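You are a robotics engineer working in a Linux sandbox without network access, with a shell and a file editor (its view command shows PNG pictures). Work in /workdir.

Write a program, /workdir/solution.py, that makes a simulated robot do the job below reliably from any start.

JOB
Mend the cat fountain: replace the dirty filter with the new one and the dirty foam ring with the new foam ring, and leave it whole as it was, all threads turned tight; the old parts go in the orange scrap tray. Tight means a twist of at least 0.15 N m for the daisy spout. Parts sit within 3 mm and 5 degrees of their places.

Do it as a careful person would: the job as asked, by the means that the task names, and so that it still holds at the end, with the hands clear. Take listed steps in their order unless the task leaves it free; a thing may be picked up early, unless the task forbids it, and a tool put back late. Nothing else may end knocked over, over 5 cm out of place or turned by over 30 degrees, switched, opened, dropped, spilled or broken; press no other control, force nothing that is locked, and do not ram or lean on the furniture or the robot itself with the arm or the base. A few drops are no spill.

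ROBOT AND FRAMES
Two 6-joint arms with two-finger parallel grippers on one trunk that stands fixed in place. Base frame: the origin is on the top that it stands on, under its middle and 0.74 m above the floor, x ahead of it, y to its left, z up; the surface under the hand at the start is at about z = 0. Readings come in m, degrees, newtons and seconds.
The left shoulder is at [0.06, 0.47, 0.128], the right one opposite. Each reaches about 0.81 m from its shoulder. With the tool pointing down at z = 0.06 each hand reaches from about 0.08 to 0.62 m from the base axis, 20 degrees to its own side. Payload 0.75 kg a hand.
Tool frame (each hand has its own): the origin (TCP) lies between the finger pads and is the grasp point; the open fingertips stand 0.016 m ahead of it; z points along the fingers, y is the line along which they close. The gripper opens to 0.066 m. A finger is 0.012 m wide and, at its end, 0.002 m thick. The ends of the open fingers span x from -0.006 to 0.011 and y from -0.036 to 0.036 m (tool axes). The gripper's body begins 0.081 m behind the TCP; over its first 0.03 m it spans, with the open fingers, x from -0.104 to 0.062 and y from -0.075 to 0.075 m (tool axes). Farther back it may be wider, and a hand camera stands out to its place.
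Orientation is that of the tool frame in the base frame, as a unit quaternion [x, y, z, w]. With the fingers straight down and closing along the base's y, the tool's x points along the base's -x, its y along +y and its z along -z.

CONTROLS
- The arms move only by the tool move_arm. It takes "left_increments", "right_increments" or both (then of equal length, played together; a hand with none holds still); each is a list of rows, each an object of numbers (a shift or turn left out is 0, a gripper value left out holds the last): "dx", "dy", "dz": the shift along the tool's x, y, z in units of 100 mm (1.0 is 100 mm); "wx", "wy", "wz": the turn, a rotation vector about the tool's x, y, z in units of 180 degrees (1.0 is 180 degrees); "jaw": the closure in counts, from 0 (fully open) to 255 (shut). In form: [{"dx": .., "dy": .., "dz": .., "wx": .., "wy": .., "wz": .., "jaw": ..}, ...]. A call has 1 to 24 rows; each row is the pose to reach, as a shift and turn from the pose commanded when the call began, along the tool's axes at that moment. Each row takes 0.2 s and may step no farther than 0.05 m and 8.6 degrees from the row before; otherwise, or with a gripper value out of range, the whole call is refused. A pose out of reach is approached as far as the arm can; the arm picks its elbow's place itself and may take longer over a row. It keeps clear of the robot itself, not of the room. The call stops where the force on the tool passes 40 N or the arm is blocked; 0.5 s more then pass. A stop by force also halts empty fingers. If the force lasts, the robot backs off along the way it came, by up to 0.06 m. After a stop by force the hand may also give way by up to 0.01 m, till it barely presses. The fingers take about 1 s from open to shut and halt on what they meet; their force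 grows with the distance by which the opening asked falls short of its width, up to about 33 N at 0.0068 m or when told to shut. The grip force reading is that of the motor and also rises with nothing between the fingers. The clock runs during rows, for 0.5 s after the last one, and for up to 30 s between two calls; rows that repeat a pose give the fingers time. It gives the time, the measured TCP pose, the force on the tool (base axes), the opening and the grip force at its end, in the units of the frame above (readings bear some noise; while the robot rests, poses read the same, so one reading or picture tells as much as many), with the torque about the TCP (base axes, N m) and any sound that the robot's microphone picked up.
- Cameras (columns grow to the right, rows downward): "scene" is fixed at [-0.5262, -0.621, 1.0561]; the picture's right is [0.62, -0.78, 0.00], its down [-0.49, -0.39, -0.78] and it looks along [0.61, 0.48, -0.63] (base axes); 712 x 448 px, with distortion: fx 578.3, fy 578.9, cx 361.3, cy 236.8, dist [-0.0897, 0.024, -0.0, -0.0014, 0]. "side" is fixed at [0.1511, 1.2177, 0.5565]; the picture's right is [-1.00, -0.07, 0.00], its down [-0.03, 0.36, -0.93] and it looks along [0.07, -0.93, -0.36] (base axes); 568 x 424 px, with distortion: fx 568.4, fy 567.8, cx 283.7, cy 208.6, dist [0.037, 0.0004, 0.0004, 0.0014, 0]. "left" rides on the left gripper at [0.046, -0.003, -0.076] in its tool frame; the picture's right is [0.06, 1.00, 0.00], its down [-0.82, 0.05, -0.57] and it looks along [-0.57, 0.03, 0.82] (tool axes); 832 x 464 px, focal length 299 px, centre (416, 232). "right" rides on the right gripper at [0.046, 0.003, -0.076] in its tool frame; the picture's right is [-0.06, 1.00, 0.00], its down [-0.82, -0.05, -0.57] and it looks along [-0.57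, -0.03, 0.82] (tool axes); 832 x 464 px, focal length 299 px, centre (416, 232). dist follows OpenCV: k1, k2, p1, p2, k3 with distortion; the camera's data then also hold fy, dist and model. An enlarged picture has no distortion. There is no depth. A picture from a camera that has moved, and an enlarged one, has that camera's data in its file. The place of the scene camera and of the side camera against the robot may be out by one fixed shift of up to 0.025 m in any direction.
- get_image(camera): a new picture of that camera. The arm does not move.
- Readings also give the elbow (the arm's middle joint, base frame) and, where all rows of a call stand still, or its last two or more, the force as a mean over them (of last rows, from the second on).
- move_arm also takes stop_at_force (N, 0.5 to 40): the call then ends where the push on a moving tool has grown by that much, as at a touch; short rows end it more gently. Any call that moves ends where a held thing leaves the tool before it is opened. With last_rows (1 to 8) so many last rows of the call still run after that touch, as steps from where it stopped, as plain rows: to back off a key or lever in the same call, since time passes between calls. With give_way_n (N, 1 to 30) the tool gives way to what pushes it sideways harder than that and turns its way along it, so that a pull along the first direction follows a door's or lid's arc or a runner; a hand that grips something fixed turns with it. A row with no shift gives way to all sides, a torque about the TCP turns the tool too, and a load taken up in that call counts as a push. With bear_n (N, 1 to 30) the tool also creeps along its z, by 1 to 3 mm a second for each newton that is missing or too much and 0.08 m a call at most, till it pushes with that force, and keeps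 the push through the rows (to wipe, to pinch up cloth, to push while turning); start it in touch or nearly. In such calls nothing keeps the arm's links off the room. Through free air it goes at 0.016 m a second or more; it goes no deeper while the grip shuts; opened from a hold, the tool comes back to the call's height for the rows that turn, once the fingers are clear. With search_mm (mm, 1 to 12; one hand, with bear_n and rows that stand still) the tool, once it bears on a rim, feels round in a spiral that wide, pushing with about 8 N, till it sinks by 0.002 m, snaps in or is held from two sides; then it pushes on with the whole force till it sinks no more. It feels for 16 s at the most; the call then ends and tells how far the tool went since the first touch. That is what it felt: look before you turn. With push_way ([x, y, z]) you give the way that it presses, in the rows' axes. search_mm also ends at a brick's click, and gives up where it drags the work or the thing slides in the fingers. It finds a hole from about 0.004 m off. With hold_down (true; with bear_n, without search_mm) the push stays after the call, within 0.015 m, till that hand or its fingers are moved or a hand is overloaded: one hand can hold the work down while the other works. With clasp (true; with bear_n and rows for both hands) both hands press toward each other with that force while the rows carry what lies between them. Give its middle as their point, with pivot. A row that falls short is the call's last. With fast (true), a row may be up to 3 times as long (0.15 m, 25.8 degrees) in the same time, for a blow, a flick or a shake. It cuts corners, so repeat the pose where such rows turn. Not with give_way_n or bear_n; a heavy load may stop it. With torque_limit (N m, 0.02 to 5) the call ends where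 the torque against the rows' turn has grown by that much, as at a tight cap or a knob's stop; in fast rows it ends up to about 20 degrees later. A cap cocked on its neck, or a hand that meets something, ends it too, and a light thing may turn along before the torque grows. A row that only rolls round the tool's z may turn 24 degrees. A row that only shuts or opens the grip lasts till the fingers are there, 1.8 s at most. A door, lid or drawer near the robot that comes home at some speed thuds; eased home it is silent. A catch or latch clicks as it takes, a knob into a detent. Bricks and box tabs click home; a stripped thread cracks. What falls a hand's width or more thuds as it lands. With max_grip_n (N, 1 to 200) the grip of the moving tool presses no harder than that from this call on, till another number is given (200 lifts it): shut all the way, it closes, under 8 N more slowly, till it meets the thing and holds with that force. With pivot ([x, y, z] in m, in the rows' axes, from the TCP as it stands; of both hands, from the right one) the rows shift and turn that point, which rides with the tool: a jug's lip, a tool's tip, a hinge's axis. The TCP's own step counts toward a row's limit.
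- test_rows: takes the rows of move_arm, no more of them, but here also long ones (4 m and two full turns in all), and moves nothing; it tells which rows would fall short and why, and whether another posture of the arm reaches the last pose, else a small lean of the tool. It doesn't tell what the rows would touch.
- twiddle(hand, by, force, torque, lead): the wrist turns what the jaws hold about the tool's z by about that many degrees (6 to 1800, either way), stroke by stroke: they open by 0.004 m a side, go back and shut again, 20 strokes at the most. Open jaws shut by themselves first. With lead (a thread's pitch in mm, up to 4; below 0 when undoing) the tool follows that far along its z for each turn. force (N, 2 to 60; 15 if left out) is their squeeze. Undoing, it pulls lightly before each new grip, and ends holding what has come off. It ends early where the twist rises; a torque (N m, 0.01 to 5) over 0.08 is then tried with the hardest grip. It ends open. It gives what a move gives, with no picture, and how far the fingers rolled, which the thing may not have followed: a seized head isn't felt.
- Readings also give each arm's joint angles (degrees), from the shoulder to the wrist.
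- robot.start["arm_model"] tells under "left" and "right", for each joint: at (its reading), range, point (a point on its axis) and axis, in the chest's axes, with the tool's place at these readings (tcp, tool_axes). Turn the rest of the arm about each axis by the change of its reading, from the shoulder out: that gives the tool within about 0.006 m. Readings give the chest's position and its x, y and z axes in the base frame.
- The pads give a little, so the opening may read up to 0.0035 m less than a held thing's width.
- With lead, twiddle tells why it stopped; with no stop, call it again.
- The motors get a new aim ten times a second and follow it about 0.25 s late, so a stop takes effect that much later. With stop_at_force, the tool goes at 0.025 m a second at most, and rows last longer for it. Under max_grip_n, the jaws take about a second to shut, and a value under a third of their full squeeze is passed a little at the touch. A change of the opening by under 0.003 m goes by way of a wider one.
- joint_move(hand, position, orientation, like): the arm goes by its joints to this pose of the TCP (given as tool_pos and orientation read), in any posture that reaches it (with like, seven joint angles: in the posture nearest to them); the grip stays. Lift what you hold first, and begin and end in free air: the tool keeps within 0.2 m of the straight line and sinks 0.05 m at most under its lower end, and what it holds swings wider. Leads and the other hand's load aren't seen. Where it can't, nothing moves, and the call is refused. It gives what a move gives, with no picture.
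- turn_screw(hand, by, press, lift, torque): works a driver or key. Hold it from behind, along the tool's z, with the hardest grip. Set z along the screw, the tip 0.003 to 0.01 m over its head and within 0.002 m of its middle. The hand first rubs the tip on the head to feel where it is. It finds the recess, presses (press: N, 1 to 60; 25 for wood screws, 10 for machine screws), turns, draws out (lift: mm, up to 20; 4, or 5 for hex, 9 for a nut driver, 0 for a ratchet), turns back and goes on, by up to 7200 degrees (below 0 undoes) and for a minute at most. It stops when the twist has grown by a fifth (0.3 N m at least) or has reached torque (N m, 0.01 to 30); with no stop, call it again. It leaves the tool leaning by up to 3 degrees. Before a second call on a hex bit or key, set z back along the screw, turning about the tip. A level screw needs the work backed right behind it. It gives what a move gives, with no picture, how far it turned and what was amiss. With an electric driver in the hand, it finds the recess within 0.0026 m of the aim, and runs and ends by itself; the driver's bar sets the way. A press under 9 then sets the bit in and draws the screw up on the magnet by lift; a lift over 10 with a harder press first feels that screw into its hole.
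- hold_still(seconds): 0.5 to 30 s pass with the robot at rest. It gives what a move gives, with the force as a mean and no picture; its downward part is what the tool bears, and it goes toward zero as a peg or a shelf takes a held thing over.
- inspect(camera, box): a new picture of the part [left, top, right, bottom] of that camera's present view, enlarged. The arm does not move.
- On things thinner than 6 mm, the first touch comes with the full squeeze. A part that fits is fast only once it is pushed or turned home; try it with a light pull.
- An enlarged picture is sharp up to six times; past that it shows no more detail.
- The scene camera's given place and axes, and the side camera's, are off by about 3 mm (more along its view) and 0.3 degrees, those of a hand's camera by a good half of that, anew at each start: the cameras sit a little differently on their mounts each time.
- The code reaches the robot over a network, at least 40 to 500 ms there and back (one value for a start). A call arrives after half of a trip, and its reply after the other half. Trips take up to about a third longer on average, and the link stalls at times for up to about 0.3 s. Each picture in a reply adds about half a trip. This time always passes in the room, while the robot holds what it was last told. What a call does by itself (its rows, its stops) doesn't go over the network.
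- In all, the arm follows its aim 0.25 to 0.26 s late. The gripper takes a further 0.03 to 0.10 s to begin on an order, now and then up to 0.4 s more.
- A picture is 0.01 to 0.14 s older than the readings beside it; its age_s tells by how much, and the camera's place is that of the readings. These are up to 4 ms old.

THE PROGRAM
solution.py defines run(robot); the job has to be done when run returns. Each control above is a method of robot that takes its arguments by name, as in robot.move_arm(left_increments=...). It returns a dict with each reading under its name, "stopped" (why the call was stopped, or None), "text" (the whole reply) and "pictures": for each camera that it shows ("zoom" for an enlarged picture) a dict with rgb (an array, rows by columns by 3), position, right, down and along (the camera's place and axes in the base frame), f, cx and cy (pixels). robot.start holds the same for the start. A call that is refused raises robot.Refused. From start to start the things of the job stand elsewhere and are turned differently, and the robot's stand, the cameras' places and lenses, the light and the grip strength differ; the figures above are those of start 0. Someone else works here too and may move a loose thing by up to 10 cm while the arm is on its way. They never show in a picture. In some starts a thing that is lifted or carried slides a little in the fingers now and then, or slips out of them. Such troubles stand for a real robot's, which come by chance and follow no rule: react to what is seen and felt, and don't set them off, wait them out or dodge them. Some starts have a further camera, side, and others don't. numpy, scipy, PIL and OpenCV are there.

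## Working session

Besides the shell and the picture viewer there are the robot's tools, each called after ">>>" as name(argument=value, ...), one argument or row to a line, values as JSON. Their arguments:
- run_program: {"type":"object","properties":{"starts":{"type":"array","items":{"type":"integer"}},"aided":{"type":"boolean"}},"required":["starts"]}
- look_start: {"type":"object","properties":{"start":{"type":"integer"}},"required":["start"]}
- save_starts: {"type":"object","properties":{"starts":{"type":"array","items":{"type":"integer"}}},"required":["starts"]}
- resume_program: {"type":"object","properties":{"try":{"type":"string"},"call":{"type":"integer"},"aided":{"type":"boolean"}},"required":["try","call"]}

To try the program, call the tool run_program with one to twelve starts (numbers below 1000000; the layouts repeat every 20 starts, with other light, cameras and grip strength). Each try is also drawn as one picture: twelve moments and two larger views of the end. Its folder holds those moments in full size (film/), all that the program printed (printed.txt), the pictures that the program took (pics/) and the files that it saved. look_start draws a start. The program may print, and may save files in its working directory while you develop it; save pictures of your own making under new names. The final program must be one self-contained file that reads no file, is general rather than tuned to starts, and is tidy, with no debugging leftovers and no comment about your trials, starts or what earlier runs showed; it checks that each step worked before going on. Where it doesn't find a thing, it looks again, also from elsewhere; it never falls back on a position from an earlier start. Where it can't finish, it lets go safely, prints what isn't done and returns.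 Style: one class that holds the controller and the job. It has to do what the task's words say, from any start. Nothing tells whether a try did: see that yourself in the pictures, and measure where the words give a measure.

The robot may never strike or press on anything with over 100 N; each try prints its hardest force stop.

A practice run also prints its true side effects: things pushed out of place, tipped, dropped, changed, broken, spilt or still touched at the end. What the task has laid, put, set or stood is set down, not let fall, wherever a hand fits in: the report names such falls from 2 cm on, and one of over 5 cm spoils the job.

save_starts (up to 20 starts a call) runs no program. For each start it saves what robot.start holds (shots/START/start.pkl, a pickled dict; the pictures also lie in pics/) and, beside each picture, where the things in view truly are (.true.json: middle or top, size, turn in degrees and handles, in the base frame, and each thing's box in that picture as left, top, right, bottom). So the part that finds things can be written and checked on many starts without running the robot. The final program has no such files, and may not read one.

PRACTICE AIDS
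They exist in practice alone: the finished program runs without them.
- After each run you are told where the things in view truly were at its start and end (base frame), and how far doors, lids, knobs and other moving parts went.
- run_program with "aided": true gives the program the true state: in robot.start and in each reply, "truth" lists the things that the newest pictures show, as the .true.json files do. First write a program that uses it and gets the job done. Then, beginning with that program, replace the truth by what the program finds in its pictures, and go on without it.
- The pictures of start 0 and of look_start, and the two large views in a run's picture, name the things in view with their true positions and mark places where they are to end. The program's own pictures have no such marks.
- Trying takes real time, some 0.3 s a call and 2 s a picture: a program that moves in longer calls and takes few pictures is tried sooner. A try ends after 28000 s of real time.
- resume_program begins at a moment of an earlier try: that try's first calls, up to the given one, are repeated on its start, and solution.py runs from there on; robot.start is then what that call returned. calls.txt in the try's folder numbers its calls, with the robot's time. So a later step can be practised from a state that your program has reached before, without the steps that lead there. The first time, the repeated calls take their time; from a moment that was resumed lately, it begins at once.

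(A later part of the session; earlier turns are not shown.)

```bash
cd /workdir/dev; cat k_cal.py k_see.py
```

```text
    # ---------------------------------------------------------------- cameras

    @staticmethod
    def picture_axes(picture):
        return Rotation.from_matrix(np.array([picture["right"], picture["down"], picture["along"]])).as_matrix()

    def camera_pose(self, hand, q, offsets, mount_error):
        place, tool = self.chain(hand, q + offsets)[:2]
        seat, axes = self.arms[hand].mount
        return place + tool @ (seat + mount_error[:3]), axes @ self.turn(mount_error[3:]) @ tool.T

    def snapshot(self, hand):
        """A picture from the hand's camera, with the camera's true pose."""
        picture = self.call("get_image", camera=hand)["pictures"][hand]
        seat, axes = self.arms[hand].mount
        tool = self.picture_axes(picture).T @ axes
        q = self.solve(hand, picture["position"] - tool @ seat, tool, self.joints(hand))
        return self.place_view(SimpleNamespace(
            hand=hand, q=self.joints(hand) if q is None else q, rgb=picture["rgb"], f=picture["f"],
            centre=np.array([picture["cx"], picture["cy"]]) - 0.5, gap=self.gap(hand)))

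    def look(self, hand):
        """A view from the hand at rest, ready to be measured in."""
        arm = self.arms[hand]
        self.call("hold_still", seconds=0.5)
        view = self.prepare(self.snapshot(hand))
        if arm.holds:
            self.poses[arm.holds] = self.compose((view.tcp, view.tool), arm.in_hand)
        return view

    def place_view(self, view):
        arm = self.arms[view.hand]
        view.place, view.axes = self.camera_pose(view.hand, view.q, arm.offsets, arm.mount_error)
        view.tcp, view.tool = self.chain(view.hand, view.q + arm.offsets)[:2]
        return view

    @staticmethod
    def project(view, points):
        local = (points - view.place) @ view.axes.T
        return local[..., :2] / np.maximum(local[..., 2:], 1e-3) * view.f + view.centre

    @staticmethod
    def on_level(view, pixels, z):
        """Where the rays through these pixels meet the level z (far away for those that never do)."""
        pixels = np.asarray(pixels, float)
        rays = np.concatenate([(pixels - view.centre) / view.f, np.ones(pixels.shape[:-1] + (1,))], -1) @ view.axes
        return view.place + rays * (z - view.place[2]) / np.minimum(rays[..., 2:], -1e-3)

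    # ---------------------------------------------------------------- calibration on the dish's ring of dashes

    @staticmethod
    def dark_spots(rgb):
        """Middles and areas of the small dark spots that lie wholly on white."""
        grey = cv2.cvtColor(rgb, cv2.COLOR_RGB2GRAY).astype(np.float32)
        ground = cv2.morphologyEx(grey, cv2.MORPH_CLOSE, np.ones((29, 29)))
        count, labels, stats, _ = cv2.connectedComponentsWithStats(((grey < 0.6 * ground) & (ground > 90)).astype(np.uint8))
        darkest = rgb.min(2)
        spots = []
        for i in range(1, count):
            x, y, w, h, area = stats[i]
            if not 5 < area < 1200 or min(x, y) < 4 or x + w + 4 > grey.shape[1] or y + h + 4 > grey.shape[0]:
                continue
            box = np.s_[y - 4:y + h + 4, x - 4:x + w + 4]
            near, mid, far = (cv2.dilate((labels[box] == i).astype(np.uint8), np.ones((n, n))) > 0 for n in (3, 4, 6))
            white = np.median(grey[box][far & ~near])
            weight = np.clip(white - grey[box], 0, None) * near
            if np.percentile(darkest[box][far & ~mid], 5) < 0.62 * white or not weight.any():
                continue
            rows, columns = np.mgrid[box]
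            spots.append([(weight * columns).sum() / weight.sum(), (weight * rows).sum() / weight.sum(), area])
        return np.array(spots).reshape(-1, 3)

    def dash_points(self, foot, angles):
        return foot + np.c_[DASH_R * self.heading(angles).T, np.full(len(angles), DASH_Z)]

    def find_dashes(self, view, foot):
        """The dish in a view, by its dashes, if it is about level with this foot; it is sought there first. Else None."""
        spots, level = self.dark_spots(view.rgb), foot[2]
        points, right, down = (self.on_level(view, spots[:, :2] + step, level + DASH_Z) for step in ((0, 0), (1, 0), (0, 1)))
        sizes = spots[:, 2] * np.abs(np.cross(right - points, down - points)[:, 2]) / DASH_AREA
        likely = (np.linalg.norm(points - view.place, axis=1) < 0.75) & (sizes > 0.35) & (sizes < 1.8)
        pixels, points, sizes = spots[likely, :2], points[likely, :2], sizes[likely]
        on_ring = np.abs(np.linalg.norm(points - foot[:2], axis=1) - DASH_R) < 0.011
        matches = [self.match_dashes(view, pixels, on_ring & (np.abs(sizes - 1) < leeway), foot, 5) for leeway in (0.3, 0.15, 0.8)]
        if len(points) >= 9 and max(len(match.pixels) if match else 0 for match in matches) < max(9, 0.8 * on_ring.sum()):
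            centres = (points[:, None] + DASH_R * self.heading(np.arange(48) * np.pi / 24).T).reshape(-1, 2)
            radii = np.linalg.norm(points - centres[:, None], axis=2)
            votes = np.maximum(0, 1 - np.abs(radii - DASH_R) / 0.012).sum(1) - 0.5 * (radii < DASH_R - 0.025).sum(1)
            for _ in range(4):
                best = votes.argmax()
                matches.append(self.match_dashes(view, pixels, np.abs(radii[best] - DASH_R) < 0.02, np.r_[centres[best], level], 9))
                if matches[-1]:
                    break
                votes[np.linalg.norm(centres - centres[best], axis=1) < 0.01] = -np.inf
        return max(filter(None, matches), key=lambda match: len(match.pixels), default=None)

    def match_dashes(self, view, spots, chosen, foot, fewest):
        """Number the chosen spots by freeing the camera's pose until they lie evenly on the ring; then take in the rest."""
        pixels, tolerance = spots[chosen], 0.35 + 0.03 / (view.place[2] - foot[2])
        if len(pixels) < fewest:
            return None

        def shifted(x):
            return SimpleNamespace(place=view.place + x[:3], axes=view.axes @ self.turn([x[3], x[4], 0]), f=view.f, centre=view.centre)

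        def spokes(x):
            return (self.on_level(shifted(x), pixels, foot[2] + DASH_Z) - foot)[:, :2]

        def misses(x, angles):
            return self.project(shifted(x), self.dash_points(foot, x[5] + angles)) - pixels

        x = least_squares(lambda y: np.r_[(np.linalg.norm(spokes(y), axis=1) - DASH_R) / 0.0005, y[2] / 0.01, y[3:] / (4 * DEG)],
                          np.zeros(5), loss="soft_l1", x_scale=0.01, max_nfev=30).x
        x = np.r_[x, np.angle(np.exp(2j * np.pi * self.angle_of(spokes(x).T) / DASH_STEP).sum()) / (2 * np.pi) * DASH_STEP]
        for stage in range(4):
            angles = np.round((self.angle_of(spokes(x).T) - x[5]) / DASH_STEP) * DASH_STEP
            if stage > 1:
                if np.mean(np.abs(misses(x, angles)).max(1) < tolerance) < 0.6:
                    return None
                pixels = spots
                angles = np.round((self.angle_of(spokes(x).T) - x[5]) / DASH_STEP) * DASH_STEP
                near = np.abs(misses(x, angles)).max(1) < 5 * tolerance
                pixels, angles = spots[near], angles[near]
            x = least_squares(lambda y: np.r_[misses(y, angles).ravel(), y[3:5]], x, loss="cauchy", f_scale=0.5, x_scale=0.01,
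                              max_nfev=20).x
        good = np.abs(misses(x, angles)).max(1) < tolerance
        if good.sum() < fewest or abs(x[2]) > 0.05 or np.abs(x[3:5]).max() > 12 * DEG:
            return None
        axes = view.axes.T @ shifted(x).axes
        middle = self.on_level(view, self.project(shifted(x), foot + UP * DASH_Z), foot[2] + DASH_Z)[:2]
        return SimpleNamespace(view=view, pixels=pixels[good], angles=x[5] + angles[good], middle=middle,
                               pose=(view.place + axes @ (foot - shifted(x).place), axes))

    def fit_arm(self, hand, sightings):
        """Set the joint offsets and the camera mount that explain all sightings.
        Gives the misfit and the dish's place and turn as this arm sees them."""
        arm, seat = self.arms[hand], self.parts[DISH].seat
        spread = np.r_[np.full(6, 2.5 * DEG), np.full(3, 0.002), np.full(3, 0.25 * DEG)]
        phase = sightings[0].angles[0]
        spokes = [seen.angles - seen.angles[0] + np.round((seen.angles[0] - phase) / DASH_STEP) * DASH_STEP for seen in sightings]

        def misfit(x):
            out = [x[:12] / spread]
            for seen, angles in zip(sightings, spokes):
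                place, axes = self.camera_pose(hand, seen.view.q, x[:6], x[6:12])
                view = SimpleNamespace(place=place, axes=axes, f=seen.view.f, centre=seen.view.centre)
                error = self.project(view, self.dash_points(np.r_[x[12:14], seat], x[14] + angles)) - seen.pixels
                out += [(error - error.mean(0)).ravel() / 0.15, error.mean(0) / 0.25]
            return np.concatenate(out)

        fit = least_squares(misfit, np.r_[arm.offsets, arm.mount_error, sightings[-1].middle, phase], x_scale=0.01, method="lm")
        arm.offsets, arm.mount_error = fit.x[:6], fit.x[6:12]
        return np.sqrt(np.mean(fit.fun ** 2)), fit.x[12:]

    def viewpoint(self, hand, target, side, back, z, pitch=0.0, roll=0.0):
        """A tool pose, back from target and turned by side from the arm's own line; None if it is not safe to take."""
        yaw = self.bearing(hand, target) + side
        place, tool = np.r_[target[:2] - back * self.heading(yaw), z], self.downward(yaw, pitch, roll)
        if np.linalg.norm(place[:2]) < 0.19 or np.linalg.norm(place[:2] - self.arms[hand].shoulder) < 0.15 or place[0] < 0.02:
            return None
        return None if self.joints_for(hand, place, tool, spare=5 * DEG) is None else (place, tool)

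    def calibrate(self, hand, centre, views):
        """Look at the dish from many sides and fit the arm's errors to what is seen.
        Gives the dish's place and turn, or None."""
        sightings, misfit, dish = [], np.inf, None
        for side, back, z, pitch, roll in CALIBRATION_VIEWS:
            poses = (self.viewpoint(hand, centre, way * side * share * DEG, back + more, z - 0.02 * (share < 1 and z > 0.2),
                                    (pitch * share - 120 * max(more - 0.06, 0)) * DEG, roll * DEG)
                     for way in (1, -1) for more in np.arange(0, 0.28, 0.03) for share in (1, 0.7, 0.45) if share > 0.9 - 6 * more)
            pose = next(filter(None, poses), None)
            if pose is None:
                continue
            self.swing(hand, *pose, step=0.03)
            self.call("hold_still", seconds=0.5)
            views.append(self.snapshot(hand))
            seen = self.find_dashes(views[-1], np.r_[centre, self.parts[DISH].seat])
            if seen and len(seen.pixels) > 8:
                sightings.append(seen)
                misfit, dish = self.fit_arm(hand, sightings)
                centre = dish[:2]
        if len(sightings) < 4 or misfit > 2.5:
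            self.arms[hand].offsets, self.arms[hand].mount_error = np.zeros(6), np.zeros(6)
            return None
        self.balance_on_dish(hand, sightings)
        return dish

    def balance_on_dish(self, hand, sightings):
        """Take the camera's colour cast from the white dish."""
        colours = []
        for seen in sightings:
            dashes = seen.pixels
            colours.append(self.sample(seen.view.rgb.astype(np.float32), dashes + 0.18 * (dashes.mean(0) - dashes)))
        colours = np.vstack(colours)
        white = np.median(colours[colours.sum(1) <= np.median(colours.sum(1))], 0)
        self.arms[hand].balance = (white[1] / white).astype(np.float32)

    def reconcile(self, dishes):
        """Neither arm can see its own first joint's error. Turn both until they agree on the dish; gives its place."""
        def seen(hand, turn):
            shoulder = self.arms[hand].shoulder
            return np.r_[shoulder + self.turn(UP * turn)[:2, :2] @ (dishes[hand][:2] - shoulder), dishes[hand][2] + turn]

        def misfit(turns):
            apart = seen("left", turns[0]) - seen("right", turns[1])
            apart[2] = (apart[2] + DASH_STEP / 2) % DASH_STEP - DASH_STEP / 2
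            return np.r_[apart / [0.001, 0.001, 0.2 * DEG], turns / (1.5 * DEG)]

        fit = least_squares(misfit, np.zeros(2))
        turns = fit.x if fit.cost < 60 else np.zeros(2)
        for hand, turn in zip(HANDS, turns):
            self.arms[hand].offsets[0] += turn * self.arms[hand].axes[0, 2]
        return np.mean([seen(hand, turn)[:2] for hand, turn in zip(HANDS, turns)], 0)

    # ---------------------------------------------------------------- finding round parts by their edges

    def new_part(self, profile, marks, face, flank=(0, 0, 0), fine=(), zone=(0, 99, -1), **facts):
        corners = np.array(profile, float)
        solid = cv2.fillPoly(np.zeros((400, 480), np.uint8), [np.round((corners + [0, 50]) * 2).astype(np.int32)], 1)
        depth, away = (cv2.distanceTransform(mask, cv2.DIST_L2, 5) for mask in (solid, 1 - solid))
        sides = np.roll(corners, -1, 0) - corners
        normals = sides[:, ::-1] * [1, -1]
        edges = [(corner, normals[i - 1], normals[i]) for i, corner in enumerate(corners)
                 if zone[0] < corner[0] < zone[1] and corner[1] > zone[2] and tuple(corner) not in marks
                 and sides[i - 1] @ normals[i] > 0]
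        edges += [(np.array(mark), UP[1:], -UP[1:]) for mark in marks]
        points, faces, ranges = [], [], []
        for (radius, height), *beside in edges:
            count = int(np.clip(2.5 * radius, 20, 120))
            outward = self.heading(np.arange(count) * 2 * np.pi / count).T
            points.append(np.c_[radius * outward, np.full(count, height)] / 1000)
            faces.append([np.c_[r * outward, np.full(count, z)] for r, z in beside])
            ranges += [0.14 if (radius, height) in fine else np.inf] * count
        spokes = self.heading(np.arange(19) / 3).T
        patch = np.array([np.r_[r * spoke, face[2]] for r in np.linspace(*face[:2], 3) for spoke in spokes])
        belt = np.array([np.r_[flank[0] * spoke, z] for z in np.linspace(*flank[1:], 3) for spoke in spokes])
        return SimpleNamespace(**{"slant": 5 * DEG, "topples": (), "flank_colour": facts["colour"], **facts},
                               field=(away - depth) / 2000, points=np.vstack(points), faces=np.hstack(faces),
                               ranges=np.array(ranges), patch=patch / 1000, belt=belt / 1000, face=np.array(face) / 1000,
                               corners=corners / 1000, radius=corners[:, 0].max() / 1000, height=corners[:, 1].max() / 1000)

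    @staticmethod
    def toppled(pose):
        return pose[1][2, 2] < np.cos(MOST_LEAN)

    def resting(self, name, spot, axes):
        """The pose in which a part with these axes touches down with its middle over this spot."""
        part, axis = self.parts[name], axes[:, 2]
        lowest = (part.corners @ [-np.linalg.norm(axis[:2]), axis[2]]).min()
        return spot - np.r_[axis[:2] * part.height / 2, lowest], axes

    def distance(self, name, pose, points):
        """How far points are from a part's surface; below zero inside it."""
        local = (points - pose[0]) @ pose[1]
        field = self.parts[name].field
        row, column = (local[..., 2] + 0.05) * 2000 + 0.5, np.hypot(local[..., 0], local[..., 1]) * 2000 + 0.5
        return field[np.clip(row, 0, field.shape[0] - 1).astype(int), np.minimum(column, field.shape[1] - 1).astype(int)]

    def finger_points(self, gap, side):
        return np.array([(x, side * (gap / 2 + y), z) for z, *xs, thick in FINGER for x in xs for y in (0, thick)])

    def prepare(self, view):
        """The view with a white-balanced image, its edges and a mask of what the fingers leave in sight."""
        view = SimpleNamespace(**vars(view))
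        view.image = view.rgb.astype(np.float32) * self.arms[view.hand].balance
        view.soft = cv2.GaussianBlur(np.sqrt(view.image + 10), (0, 0), 0.7)
        slope = cv2.Sobel(view.soft, -1, 1, 0, scale=0.25) + 1j * cv2.Sobel(view.soft, -1, 0, 1, scale=0.25)
        grain = (slope ** 2).sum(2)
        grain /= np.abs(grain) + 0.25
        hidden = np.zeros(view.rgb.shape[:2], np.uint8)
        for side in (-1, 1):
            pixels = self.project(view, view.tcp + self.finger_points(view.gap, side) @ view.tool.T)
            cv2.fillConvexPoly(hidden, cv2.convexHull(np.clip(pixels, -4000, 4000).astype(np.int32)), 1)
        hidden[[0, -1]] = hidden[:, [0, -1]] = 1
        view.clear = (1 - cv2.dilate(hidden, np.ones((9, 9)))).astype(np.float32)
        view.grain = cv2.GaussianBlur(np.dstack([grain.real, grain.imag]) * view.clear[..., None], (0, 0), 1.0)
        return view

    @staticmethod
    def sample(image, pixels):
        flat = np.asarray(pixels, np.float32).reshape(len(pixels), -1, 2)
        values = cv2.remap(image, flat[..., 0], flat[..., 1], cv2.INTER_LINEAR)
        return values.reshape(pixels.shape[:-1] + image.shape[2:])

    def in_sight(self, view, points, solids):
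        """Which points are hidden neither by the fingers nor by these (name, pose) solids."""
        seen = self.sample(view.clear, self.project(view, points)) > 0.5
        rays = view.place - points
        along = points[:, None] + (rays / np.linalg.norm(rays, axis=1)[:, None])[:, None] * np.arange(0.002, 0.11, 0.0025)[:, None]
        for name, pose in solids:
            seen &= self.distance(name, pose, along).min(1) > -0.0006
        return seen

    def contour(self, view, name, pose, others):
        """The points of a part that show as edges in a view, in the part's own axes."""
        part, (place, axes) = self.parts[name], pose
        facing = (part.faces * ((view.place - place) @ axes - part.points)).sum(2) > 0
        points = part.points[(facing[0] != facing[1]) & (part.ranges > np.linalg.norm(view.place - place))]
        return points[self.in_sight(view, place + points @ axes.T, [(name, pose), *others])] if len(points) else points

    def drawn(self, view, pose, points):
        """The pixels of contour points, and the contour's normals there."""
        pixels, ahead = (self.project(view, pose[0] + (points + k * np.cross(UP, points)) @ pose[1].T) for k in (0, 0.01))
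        return pixels, (ahead - pixels)[:, ::-1] * [1, -1] / np.linalg.norm(ahead - pixels, axis=1)[:, None]

    def snap(self, view, name, pose, reach, others):
        """Shift a pose sideways, by up to reach, to where most edges run along its contour. Gives their share and the pose."""
        points = self.contour(view, name, pose, others)
        if len(points) < 20:
            return 0.0, pose
        pixels, normals = self.drawn(view, pose, points)
        middle = pose[0] + pose[1][:, 2] * self.parts[name].face[2]
        span = int(min(reach * view.f / np.linalg.norm(middle - view.place), 60)) + 1
        grain = cv2.copyMakeBorder(view.grain, *[span] * 4, cv2.BORDER_CONSTANT)
        votes = sum(grain[row:row + 2 * span + 1, column:column + 2 * span + 1] @ np.float32([x * x - y * y, 2 * x * y])
                    for (column, row), (x, y) in zip(np.round(pixels).astype(int), normals)) / len(points)
        shift = np.array(np.unravel_index(votes.argmax(), votes.shape))[::-1] - span
        return votes.max(), (pose[0] + self.on_level(view, self.project(view, middle) + shift, middle[2]) - middle, pose[1])

    def edge_offsets(self, view, pixels, normals, window):
        """For each pixel, how far along its normal the likeliest edge lies, and how strong that is."""
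        steps = np.arange(-np.ceil(2.5 * window) - 1, np.ceil(2.5 * window) + 1.5, 0.5)
        across = normals[:, ::-1] * [1, -1]
        strips = np.stack([self.sample(view.soft, pixels[:, None] + k * across[:, None] + steps[:, None] * normals[:, None])
                           for k in (-1.5, 0, 1.5)])
        line = strips.mean(0)
        strength = np.linalg.norm(line[:, 2:] - line[:, :-2], axis=2)
        askew = np.linalg.norm(strips[2] - strips[0], axis=2)[:, 1:-1] / 3
        before, here, after = strength[:, :-2], strength[:, 1:-1], strength[:, 2:]
        offsets = steps[2:-2] + 0.25 * (after - before) / np.maximum(2 * here - before - after, 1e-6)
        quality = np.where((here >= before) & (here > after), np.maximum(here - 1.5 * askew[:, 1:-1], 0), 0)
        best = (np.sqrt(quality) * np.exp(-0.5 * (steps[2:-2] / window) ** 2)).argmax(1)
        rows = np.arange(len(pixels))
        return np.clip(offsets[rows, best], steps[0], steps[-1]), quality[rows, best]

    def fit_part(self, views, name, pose, spread, others, windows):
        """Lay a part's contour on the edges in the views. spread: how far its middle may be from the given pose along
        the base's axes, and how far its axis may lean. Gives the pose, the share of the contour found and its length."""
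        part, middle = self.parts[name], UP * self.parts[name].face[2]
        spread = np.r_[spread[:3], spread[3], spread[3]]
        x, support, count = np.zeros(5), 0.0, 0

        def posed(x):
            axes = pose[1] @ self.turn([x[3], x[4], 0])
            return pose[0] + x[:3] + (pose[1] - axes) @ middle, axes

        def pixels_at(x, view, points):
            place, axes = posed(x)
            return self.project(view, place + points @ axes.T)

        for window in windows:
            rows, offsets, strengths = [], [], []
            for view in views:
                points = self.contour(view, name, posed(x), others)
                if not len(points):
                    continue
                pixels, normals = self.drawn(view, posed(x), points)
                offset, strength = self.edge_offsets(view, pixels, normals, window)
                rows.append(np.stack([((pixels_at(x + d, view, points) - pixels) * normals).sum(1) / 1e-5
                                      for d in np.eye(5) * 1e-5], 1))
                offsets.append(offset)
                strengths.append(strength)
            if sum(map(len, rows)) < 12:
                return SimpleNamespace(pose=pose, support=0.0, count=0)
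            rows, offsets, strengths = np.vstack(rows), np.concatenate(offsets), np.concatenate(strengths)
            step = np.zeros(5)
            for _ in range(5):
                weights = strengths / (strengths + 0.4) / (1 + ((offsets - rows @ step) / (0.5 * window)) ** 2) / 2
                step = np.linalg.solve(rows.T @ (rows * weights[:, None]) + np.diag(spread ** -2.0),
                                       rows.T @ (weights * offsets) - x / spread ** 2)
            x = x + step
            support = np.mean(np.exp(-0.5 * (offsets - rows @ step) ** 2) * np.minimum(strengths / 0.3, 1))
            count = len(rows)
        return SimpleNamespace(pose=posed(x), support=support, count=count)

    @staticmethod
    def chroma(colours):
        """Red and blue against green, as logarithms: the same in light and shade."""
        logs = np.log(colours + 12)
        return logs[..., [0, 2]] - logs[..., 1:2]

    def likeness(self, own, colours):
        """From 0 to 1, how much colours look like this one."""
        miss = self.chroma(colours) - own
        size = np.linalg.norm(own)
        along = miss @ own / max(size, 1e-6)
        return np.exp(-0.5 * (((miss ** 2).sum(-1) - along ** 2) / (0.06 + 0.13 * size) ** 2 + (along / (0.06 + 0.3 * size)) ** 2))

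    def likeness_at(self, view, name, pose, others):
        """How much the face of a part that lay at this pose, or its flank if it has toppled, has the right colour."""
        part, likeness = self.parts[name], 0.0
        if part.colour is None:
            return 1.0
        for points, colour in [(part.patch, part.colour), (part.belt, part.flank_colour)][:1 + self.toppled(pose)]:
            points = pose[0] + points @ pose[1].T
            pixels = self.project(view, points[self.in_sight(view, points, [(name, pose), *others])])
            if len(pixels) > 5:
                likeness = max(likeness, self.likeness(colour, np.median(self.sample(view.image, pixels), 0)))
        return likeness

    def solids(self, *leave_out):
        return [(name, pose) for name, pose in self.poses.items() if name not in leave_out]

    def best_fit(self, views, name, guesses, reach):
        """The best proof of a part in the views near any of the (pose, spread) guesses, or None."""
        others = self.solids(name)
        snapped = [(*self.snap(views[-1], name, pose, reach, others), spread) for pose, spread in guesses]
        fits = []
        for _, pose, spread in sorted(snapped, key=lambda s: -s[0])[:5]:
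            for _ in range(2 * (name == BOWL)):
                pose = self.snap(views[-1], name, pose, 0.006, others)[1]
            fit = self.fit_part(views, name, pose, spread, others, WINDOWS[3:] if name == BOWL else WINDOWS)
            fit.likeness = max(self.likeness_at(view, name, fit.pose, others) for view in views)
            if fit.support > 0.5 and fit.count >= 25 and fit.likeness > 0.15:
                fits.append(fit)
        return max(fits, key=lambda fit: fit.support, default=None)

    def flatten(self, view, image, centre, reach, z, cell):
        """An image laid on the level z round centre, and the points of its cells."""
        steps = np.arange(-reach, reach + cell / 2, cell)
        points = np.stack(np.broadcast_arrays(centre[0] + steps[:, None], centre[1] + steps, z), -1)
        return self.sample(image, self.project(view, points)), points

    def colour_spots(self, view, name, colour, centre, reach, count=4):
        """Pixels of the patches round centre that have this colour and about a part's size."""
        part, cell = self.parts[name], 0.002
        colours, points = self.flatten(view, view.image, centre, reach + 0.05, part.face[2], cell)
        clear = self.sample(view.clear, self.project(view, points))
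        alike = (self.likeness(colour, colours) * clear * np.minimum(colours.max(2) / 50, 1)).astype(np.float32)
        size = part.face[1] / cell
        votes = cv2.GaussianBlur(alike, (0, 0), 0.5 * size) - 1.2 * cv2.GaussianBlur(alike, (0, 0), 1.5 * size)
        peaks = (votes == cv2.dilate(votes, np.ones((11, 11)))) & (votes > 0.04)
        peaks &= np.linalg.norm(points[..., :2] - centre[:2], axis=2) < reach
        return self.project(view, points[peaks][np.argsort(-votes[peaks])[:count]])

    def ways_to_lie(self, view, name, pixel, flat):
        """The (pose, spread) guesses for a part whose face shows at this pixel."""
        face, guesses = UP * self.parts[name].face[2], []
        for foot in (0.0, 0.004, 0.011, 0.02, 0.03, 0.04, 0.05, 0.062):
            middle = self.on_level(view, pixel, foot + face[2])
            outward = (middle - self.poses[BOWL][0]) * [1, 1, 0]
            if foot < 0.005 and np.linalg.norm(outward) > 0.08:
                guesses.append(((middle - face, np.eye(3)), [0.005, 0.005, 0.001, DEG]))
            if not flat and (0.03 if foot > 0.01 else 0.07) < np.linalg.norm(outward) < 0.115:
                for lean in (-15 * DEG, 0, 15 * DEG):
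                    axes = self.turn(np.cross(UP, outward) * lean / np.linalg.norm(outward))
                    guesses.append(((middle - axes @ face, axes), [0.005, 0.005, 0.006, 8 * DEG]))
        return guesses

    def ways_to_topple(self, view, name, pixel):
        """The (pose, spread) guesses for a toppled part whose flank shows at this pixel."""
        part, guesses = self.parts[name], []
        for lean in part.topples:
            for yaw in np.arange(0, 360, 360 if lean > 170 else 15) * DEG:
                foot, axes = self.resting(name, np.zeros(3), self.turn(UP * yaw) @ self.turn([0, lean * DEG, 0]))
                flank = axes @ part.belt.mean(0)
                middle = self.on_level(view, pixel, foot[2] + flank[2])
                if np.linalg.norm((middle - self.poses[BOWL][0])[:2]) < 0.09:
                    middle = self.on_level(view, pixel, middle[2] + 0.008)
                guesses.append(((middle - flank, axes), [0.006, 0.006, 0.002, 8 * DEG]))
        return guesses

    def has_room(self, name, pose):
        """Whether a part could lie so, without being inside another."""
        part = self.parts[name]
        points = pose[0] + np.vstack([part.patch - UP * depth for depth in (0.003, 0.008)]) @ pose[1].T
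        return (np.linalg.norm((pose[0] - self.poses[BOWL][0])[:2]) > part.radius
                and all(np.mean(self.distance(other, place, points) < 0.001) < (0.4 if other == BOWL else 0.12)
                        for other, place in self.solids(name)))

    def spot_part(self, views, name, centre, reach, flat=False, toppled=False):
        """Find a loose part in the views, within reach of centre."""
        part, view = self.parts[name], views[-1]
        guesses = [self.ways_to_topple(view, name, pixel) if toppled else self.ways_to_lie(view, name, pixel, flat)
                   for pixel in self.colour_spots(view, name, part.flank_colour if toppled else part.colour, centre, reach)]
        fits = [self.best_fit(views, name, ways, 0.016) for ways in guesses]
        fits = [fit for fit in fits if fit and fit.support > 0.65 and fit.count >= 40 and self.has_room(name, fit.pose)]
        return max(fits, key=lambda fit: fit.support * fit.likeness ** 0.2, default=None)
```

```bash
cd /workdir/dev; cat k_map.py
```

```text
    # ---------------------------------------------------------------- the table and what stands on it

    def look_round(self, hand, radius=0.22, sides=(-20, 15, 48, 78), pitch=0.0):
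        """Pictures from above everything, from the hand's own side to the middle of the table."""
        shoulder = self.arms[hand].shoulder
        for side in sides:
            yaw = -np.sign(shoulder[1]) * side * DEG
            place = np.r_[shoulder + (radius + 0.001 * abs(side)) * self.heading(yaw), 0.3]
            self.swing(hand, place, self.downward(yaw, (pitch - 0.25 * abs(side)) * DEG))
            yield self.snapshot(hand)

    def look_all_over(self):
        """Views of the whole table, as far as the hands reach."""
        for radius, pitch in ((0.2, 30), (0.24, 0)):
            for hand in self.by_nearness(self.poses[BOWL][0]):
                self.use(hand)
                self.rise(hand)
                yield from self.look_round(hand, radius, (90, 55, 20, -20), pitch)

    def find_fountain(self, views):
        """The fountain's rough place. The pictures taken are added to views."""
        for radius, sides in ((0.22, (78, 48, 15, -20)), (0.3, (-5, 30, 62, 90)), (0.16, (100, 70, 40, 10))):
            fresh = []
            for hand in HANDS:
                self.use(hand)
                fresh += self.look_round(hand, radius, sides)
            views += fresh
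            sightings = list(filter(None, (self.find_dashes(view, UP * self.parts[DISH].seat) for view in fresh)))
            if sightings:
                return max(sightings, key=lambda seen: len(seen.pixels)).middle
        raise Trouble("the fountain is nowhere to be seen")

    def survey(self):
        """Find the fountain, calibrate both arms on it, then map the table."""
        for hand in HANDS[::-1]:
            self.park(hand)
        for _ in range(3):
            views, dishes = [], {}
            centre = self.find_fountain(views)
            for hand in self.by_nearness(centre)[::-1]:
                self.use(hand)
                dishes[hand] = self.calibrate(hand, centre, views)
            if all(dish is not None for dish in dishes.values()):
                break
        else:
            raise Trouble("the arms cannot be calibrated")
        self.put_bowl(self.reconcile(dishes))
        self.main = self.by_nearness(self.poses[BOWL][0])[0]
        views = [self.place_view(view) for view in views]
        self.see_tray(views)
        self.map_room(views)
        for name in (NEW_FILTER, NEW_FOAM):
            self.spot_in_any(views, name)

    def map_points(self):
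        return MAP_CORNER + np.moveaxis(np.indices(MAP_SHAPE), 0, -1) * MAP_CELL

    def bare_table(self, view, wood):
        """Mask of the pixels that show bare wood."""
        tint, size = self.chroma(view.image), np.linalg.norm(wood)
        along, across = tint @ wood / size ** 2, np.abs(tint @ (wood[::-1] * [1, -1])) / size
        bare = (along > 0.4) & (along < 2.4) & (across < 0.05 + 0.15 * along * size) & (view.image[..., 0] > 45)
        return cv2.morphologyEx(bare.astype(np.float32), cv2.MORPH_OPEN, np.ones((3, 3))) * view.clear

    def map_room(self, views):
        """Space is free where bare wood was seen through it, and above such space. Keeps the distance to the rest."""
        points, votes = self.map_points(), np.zeros(MAP_SHAPE)
        for hand in HANDS:
            own = [view for view in views if view.hand == hand]
            wood = np.median(np.vstack([self.chroma(view.rgb[:150:8, ::8] * self.arms[hand].balance).reshape(-1, 2)
                                        for view in own if view.place[2] > 0.33]), 0)
            for view in map(self.prepare, own):
                rays = points - view.place
                steep = -rays[..., 2] > 0.35 * np.linalg.norm(rays, axis=-1)
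                votes += self.sample(self.bare_table(view, wood), self.project(view, points)) * steep
        free = np.maximum.accumulate(votes > [0.9] + np.zeros(MAP_SHAPE) + 0.9 * (points[..., 2] > 0), axis=2)
        free |= np.linalg.norm((points - self.poses[BOWL][0])[..., :2], axis=-1) < 0.115
        if self.tray is not None:
            free |= (np.abs((points - self.tray[0]) @ self.tray[1])[..., :2] < TRAY_HALF + 0.025).all(-1)
        free[..., -2:] |= (np.linalg.norm(points[..., :2], axis=-1) > 0.06)[..., -2:]
        self.room = distance_transform_edt(free, sampling=MAP_CELL)

    def room_at(self, points):
        """How far points are from the things that are known only from the map."""
        cells = np.moveaxis((np.asarray(points) - MAP_CORNER) / MAP_CELL, -1, 0)
        return map_coordinates(self.room, cells.reshape(3, -1), order=1, mode="nearest").reshape(cells.shape[1:]) - 0.005

    def see_tray(self, views):
        """Find the orange tray in the views; keeps its place and turn. Gives whether it was found."""
        cell, orange = 0.004, None
        middle, reach = (np.array([0.25, 0.0]), 0.6) if self.tray is None else (self.tray[0], 0.3)
        for view in map(self.prepare, views):
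            colours, points = self.flatten(view, view.image, middle, reach, TRAY_RIM * 0.7, cell)
            weight = self.sample(view.clear, self.project(view, points))
            weight *= ((view.place[2] / np.linalg.norm(points - view.place, axis=2)) ** 4) * (self.in_front(view, points))
            red = self.chroma(colours)[..., 0] > 0.5
            orange = np.dstack([weight * red, weight]) + (0 if orange is None else orange)
        if orange is None:
            return False
        proof = ((2 * orange[..., 0] - orange[..., 1]) / (orange[..., 1] + 0.01)).astype(np.float32)
        steps = np.stack(np.meshgrid(*[np.arange(-32, 33) * cell] * 2, indexing="ij"), -1)
        best = (0.22, None)
        for yaw in np.arange(0, 180, 4) * DEG:
            outside = (np.abs(steps @ self.turn(UP * yaw)[:2, :2]) - TRAY_HALF).max(2)
            shape = np.where(outside < 0.02, np.clip(-outside / cell, -1, 1), 0) * (outside > -0.025)
            shape = (shape / np.abs(shape).sum()).astype(np.float32)
            votes = 2 * cv2.filter2D(proof, -1, shape) - cv2.filter2D(np.abs(proof), -1, np.abs(shape))
            votes *= cv2.filter2D(np.maximum(proof, 0), -1, np.maximum(shape, 0)) > 0.14
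            if self.tray is not None and abs(self.heading(yaw) @ self.tray[1][:2, 0]) > np.cos(5 * DEG):
                votes *= 1 + 0.1 * np.exp(-0.5 * (np.linalg.norm((points - middle)[..., :2], axis=2) / 0.008) ** 2)
            if votes.max() > best[0]:
                place = points[np.unravel_index(votes.argmax(), votes.shape)]
                best = (votes.max(), (np.r_[place[:2], TRAY_FLOOR], self.turn(UP * yaw)))
        self.tray = best[1] or self.tray
        return best[1] is not None

    def in_front(self, view, points):
        """Which of these points of the table are not hidden by the fountain or by what the hand holds."""
        arm, seen = self.arms[view.hand], np.ones(points.shape[:-1], bool)
        for name, (place, _) in self.solids():
            part, place = self.parts[name], view.tcp + view.tool @ arm.in_hand[0] if name == arm.holds else place
            for z in (place[2], place[2] + part.height * 0.7):
                crossing = view.place + (points - view.place) * np.clip((z - view.place[2]) / (points[..., 2:] - view.place[2]), 0, 1)
                seen &= np.linalg.norm((crossing - place)[..., :2], axis=-1) > part.radius + 0.003
        return seen

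    def spot_in_any(self, views, name):
        """Note where a loose part lies, if the views agree on a place. Gives whether they do."""
        fits = list(filter(None, (self.spot_part([view], name, view.place, 0.35, flat=True) for view in map(self.prepare, views[::2]))))
        places = np.array([fit.pose[0] for fit in fits]).reshape(-1, 3)
        near = np.linalg.norm(places[:, None] - places, axis=2) < 0.012
        weights = np.array([fit.support ** 3 * fit.count for fit in fits])
        if fits and near[(near @ weights).argmax()].sum() >= 2:
            self.poses[name] = fits[(near[(near @ weights).argmax()] * weights).argmax()].pose
        return name in self.poses

    # ---------------------------------------------------------------- planning

    def hand_points(self, opening):
        """Points all over the fingers and the body of the hand, in tool axes."""
        points = []
        for z in np.arange(TIP, -0.076, -0.004):
            low, high, thick = (np.interp(-z, -FINGER[:, 0], FINGER[:, k]) for k in (1, 2, 3))
            points += [(x, side * (opening / 2 + y), z) for side in (-1, 1) for x in np.linspace(low, high, 4)
                       for y in (0, thick / 2, thick)]
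        for low, high in HAND_BOXES:
            points += list(np.stack(np.meshgrid(*np.linspace(low, high, 6).T), -1).reshape(-1, 3))
        return np.array(points)

    def tray_distance(self, points):
        """How far points are from the tray's walls."""
        local = (points - self.tray[0]) @ self.tray[1]
        across = np.abs((np.abs(local[..., :2]) - TRAY_HALF + 0.004).max(-1)) - 0.004
        return np.hypot(np.maximum(across, 0), np.maximum(points[..., 2] - TRAY_RIM, 0)) + np.minimum(across, 0)

    def crowding(self, name, points, place, tool):
        """The cost of bringing the hand down to this pose round a part: it grows as other things come near."""
        behind, points = points[:, 2] < -0.02, place + points @ tool.T
        over_table = points[behind, 2].min()
        points = np.vstack([points, points[::3] + UP * 0.015, points[::3] + UP * 0.03])
        gaps = [self.distance(other, pose, points).min() for other, pose in self.solids(name, *self.stack * (name in self.stack))]
        gaps.append(over_table)
        if self.tray is not None:
            gaps.append(self.tray_distance(points).min())
        unknown = self.room_at(points[points[:, 2] > 0.06]).min()
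        return (np.maximum(0, 1 - np.array(gaps) / 0.012) ** 2).sum() * 8 + max(0, 1 - unknown / 0.04) ** 2 * 3

    def reaches(self, hand, place, tool):
        """Whether the hand gets to this pose from above and, with a little to spare, keeps clear of the robot itself."""
        arm = self.arms[hand]
        to_body = min(-place[:2], arm.shoulder - place[:2], key=np.linalg.norm)
        near = np.linalg.norm(to_body) < 0.23
        closer = place + near * np.r_[0.008 * self.heading(self.angle_of(to_body)), -0.005]
        stops = [self.joints_for(hand, at, tool) for foot in (closer, place) for at in (self.overhead(hand, foot), foot)]
        if any(q is None for q in stops):
            return False
        path = [*np.linspace(arm.command, stops[0], 9)[1:], stops[1]]
        return not near or "fall short" not in self.call("test_rows", **self.rows(hand, path))["text"]

    def easiest(self, hand, name, opening, choices):
        """Of the (place, tool, cost) choices, the index of the reachable one that leaves the hand most room."""
        points, best = self.hand_points(opening), (np.inf, None)
        wrist = -WRIST_END * self.arms[hand].clockwise * (name == SPOUT and name not in self.stack)
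        costs = [cost + self.crowding(name, points, place, tool) for place, tool, cost in choices]
        for i in np.argsort(costs):
            place, tool, _ = choices[i]
            if costs[i] >= best[0]:
                break
            q = self.joints_for(hand, place, tool, spare=6 * DEG)
            cost = np.inf if q is None else costs[i] + 0.3 * ((q[5] - wrist) / np.pi) ** 2
            if cost < best[0] and self.reaches(hand, place, tool):
                best = (cost, i)
        if best[1] is None:
            raise Trouble(f"the {hand} hand cannot reach for the {name}")
        return best[1]

    def overhead(self, hand, place):
        """The point over this place at which the hand, and what it holds, pass above the fountain."""
        arm = self.arms[hand]
        top = max((pose[0][2] + self.parts[name].height for name, pose in self.solids(arm.holds)), default=0.2)
        hang = TIP if arm.holds is None else max(arm.in_hand[0][2], 0.055 * np.sin(self.slant(hand)))
        return np.r_[place[:2], max(top + 0.016 + hang, 0.135, place[2])]

    def lean_for(self, hand, place):
        """The least outward lean of the tool with which the hand reaches this place; None if none does."""
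        for lean in (0, -10, -20):
            tool = self.downward(self.bearing(hand, place), lean * DEG)
            if self.joints_for(hand, np.r_[place[:2], 0.14], tool, spare=12 * DEG) is not None:
                return lean * DEG
        return None

    def choose_spot(self, name, hands):
        """A clear spot on the table for a part, that these hands reach. It is kept free of other parts from now on."""
        radius, purpose = self.parts[name].radius, name if len(hands) == 1 else "handing over"
        points = self.map_points()[..., 0, :].reshape(-1, 3)
        points = points[(np.abs(points[:, 0] - 0.25) < 0.175) & (np.abs(points[:, 1]) < 0.555)]
        taken = [(pose[0], self.parts[other].radius + 0.01 * (other == BOWL)) for other, pose in self.solids(name)]
        taken += [spot for other, spot in self.spots.items() if other != purpose]
        gaps = np.min([self.room_at(points)] + [np.linalg.norm((points - place)[:, :2], axis=1) - size for place, size in taken], 0)
        if self.tray is not None:
            gaps = np.minimum(gaps, (np.abs((points - self.tray[0]) @ self.tray[1])[:, :2] - TRAY_HALF).max(1))
        reaches = np.array([np.linalg.norm(points[:, :2] - self.arms[hand].shoulder, axis=1) for hand in hands])
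        merit = np.minimum(gaps - radius, 0.04) + 2 * np.minimum(gaps - radius - 0.012, 0)
        merit += 0.5 * np.minimum(self.room_at(points + UP * 0.12) - 0.12, 0) - 0.03 * np.linalg.norm(points - self.poses[BOWL][0], axis=1)
        merit -= (0.25 * np.maximum(reaches - 0.52, 0) + 0.5 * np.maximum(0.24 - reaches, 0)).sum(0)
        leaning = len(hands) > 1
        for i in np.argsort(-merit):
            if gaps[i] > radius and reaches[:, i].max() < (0.66 if leaning else 0.53):
                if all(self.lean_for(hand, points[i]) is not None for hand in hands):
                    self.spots[purpose] = (points[i], radius)
                    return points[i]
        raise Trouble(f"the table has no room for the {name}")

    def route(self, hand, place, tool):
        """Motor angles for a level move, straight or in an arc, whichever keeps farther from things."""
        arm, points, routes = self.arms[hand], self.hand_points(self.gap(hand))[::7], []
        if arm.holds:
            points = np.vstack([points, arm.in_hand[0] + self.parts[arm.holds].points[::7] @ arm.in_hand[1].T])
        for path in (self.line(hand, place, tool, 0.03), self.sweep(hand, place, tool, 0.03)):
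            poses = [self.chain(hand, q + arm.offsets)[:2] for q in path]
            room = np.array([min(self.room_at(at + points @ axes.T).min(), np.linalg.norm(at[:2] - arm.shoulder) - 0.15)
                             for at, axes in poses])
            routes.append((np.mean(np.maximum(0, 0.06 - room) ** 2), len(routes), path))
        return min(routes)[2]

    def rise(self, hand):
        """Go straight up to where the hand passes above the fountain."""
        place, tool = self.pose(hand)
        clear = self.overhead(hand, place)
        while clear[2] > place[2] + 0.004 and self.joints_for(hand, clear, tool, self.joints(hand), spare=0) is None:
            clear[2] -= 0.004
        if clear[2] > place[2] + 0.004:
            self.move(hand, clear, tool, step=0.02)

    def travel(self, hand, place, tool, within=None):
        """Go over everything to the point above a place; within asks for that precision there."""
        self.use(hand)
        self.rise(hand)
        place = self.overhead(hand, place)
        path = self.route(hand, place, tool)
        if within:
            self.settle(hand, place, tool, within, path)
        else:
            self.drive(hand, path)

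    def park(self, hand):
        """Draw the hand up and back to its own side."""
        arm = self.arms[hand]
        if BOWL in self.poses:
            self.rise(hand)
        place, bearing = self.pose(hand)[0], self.bearing(hand, self.pose(hand)[0])
        if np.linalg.norm(place[:2] - arm.shoulder) > 0.36 and self.room is None:
            self.move(hand, np.r_[arm.shoulder + 0.3 * self.heading(bearing), max(place[2], 0.25)], self.downward(bearing), step=0.04)
        self.swing(hand, np.r_[arm.shoulder + [0.22, 0], 0.28], self.downward(0))
        arm.parked = True

    def use(self, hand):
        """Get the other hand out of this one's way."""
        for other, arm in self.arms.items():
            if other != hand and not arm.parked:
                self.park(other)
        self.arms[hand].parked = False

    def put_bowl(self, centre):
        """Note the bowl's place, and with it that of all that sits on its riser."""
        self.poses[BOWL] = (np.r_[centre[:2], 0], np.eye(3))
        for name in self.stack:
            axes = self.aligned(self.poses[name][1], UP) if name in self.poses else np.eye(3)
            self.poses[name] = (np.r_[centre[:2], self.parts[name].seat], axes)
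```

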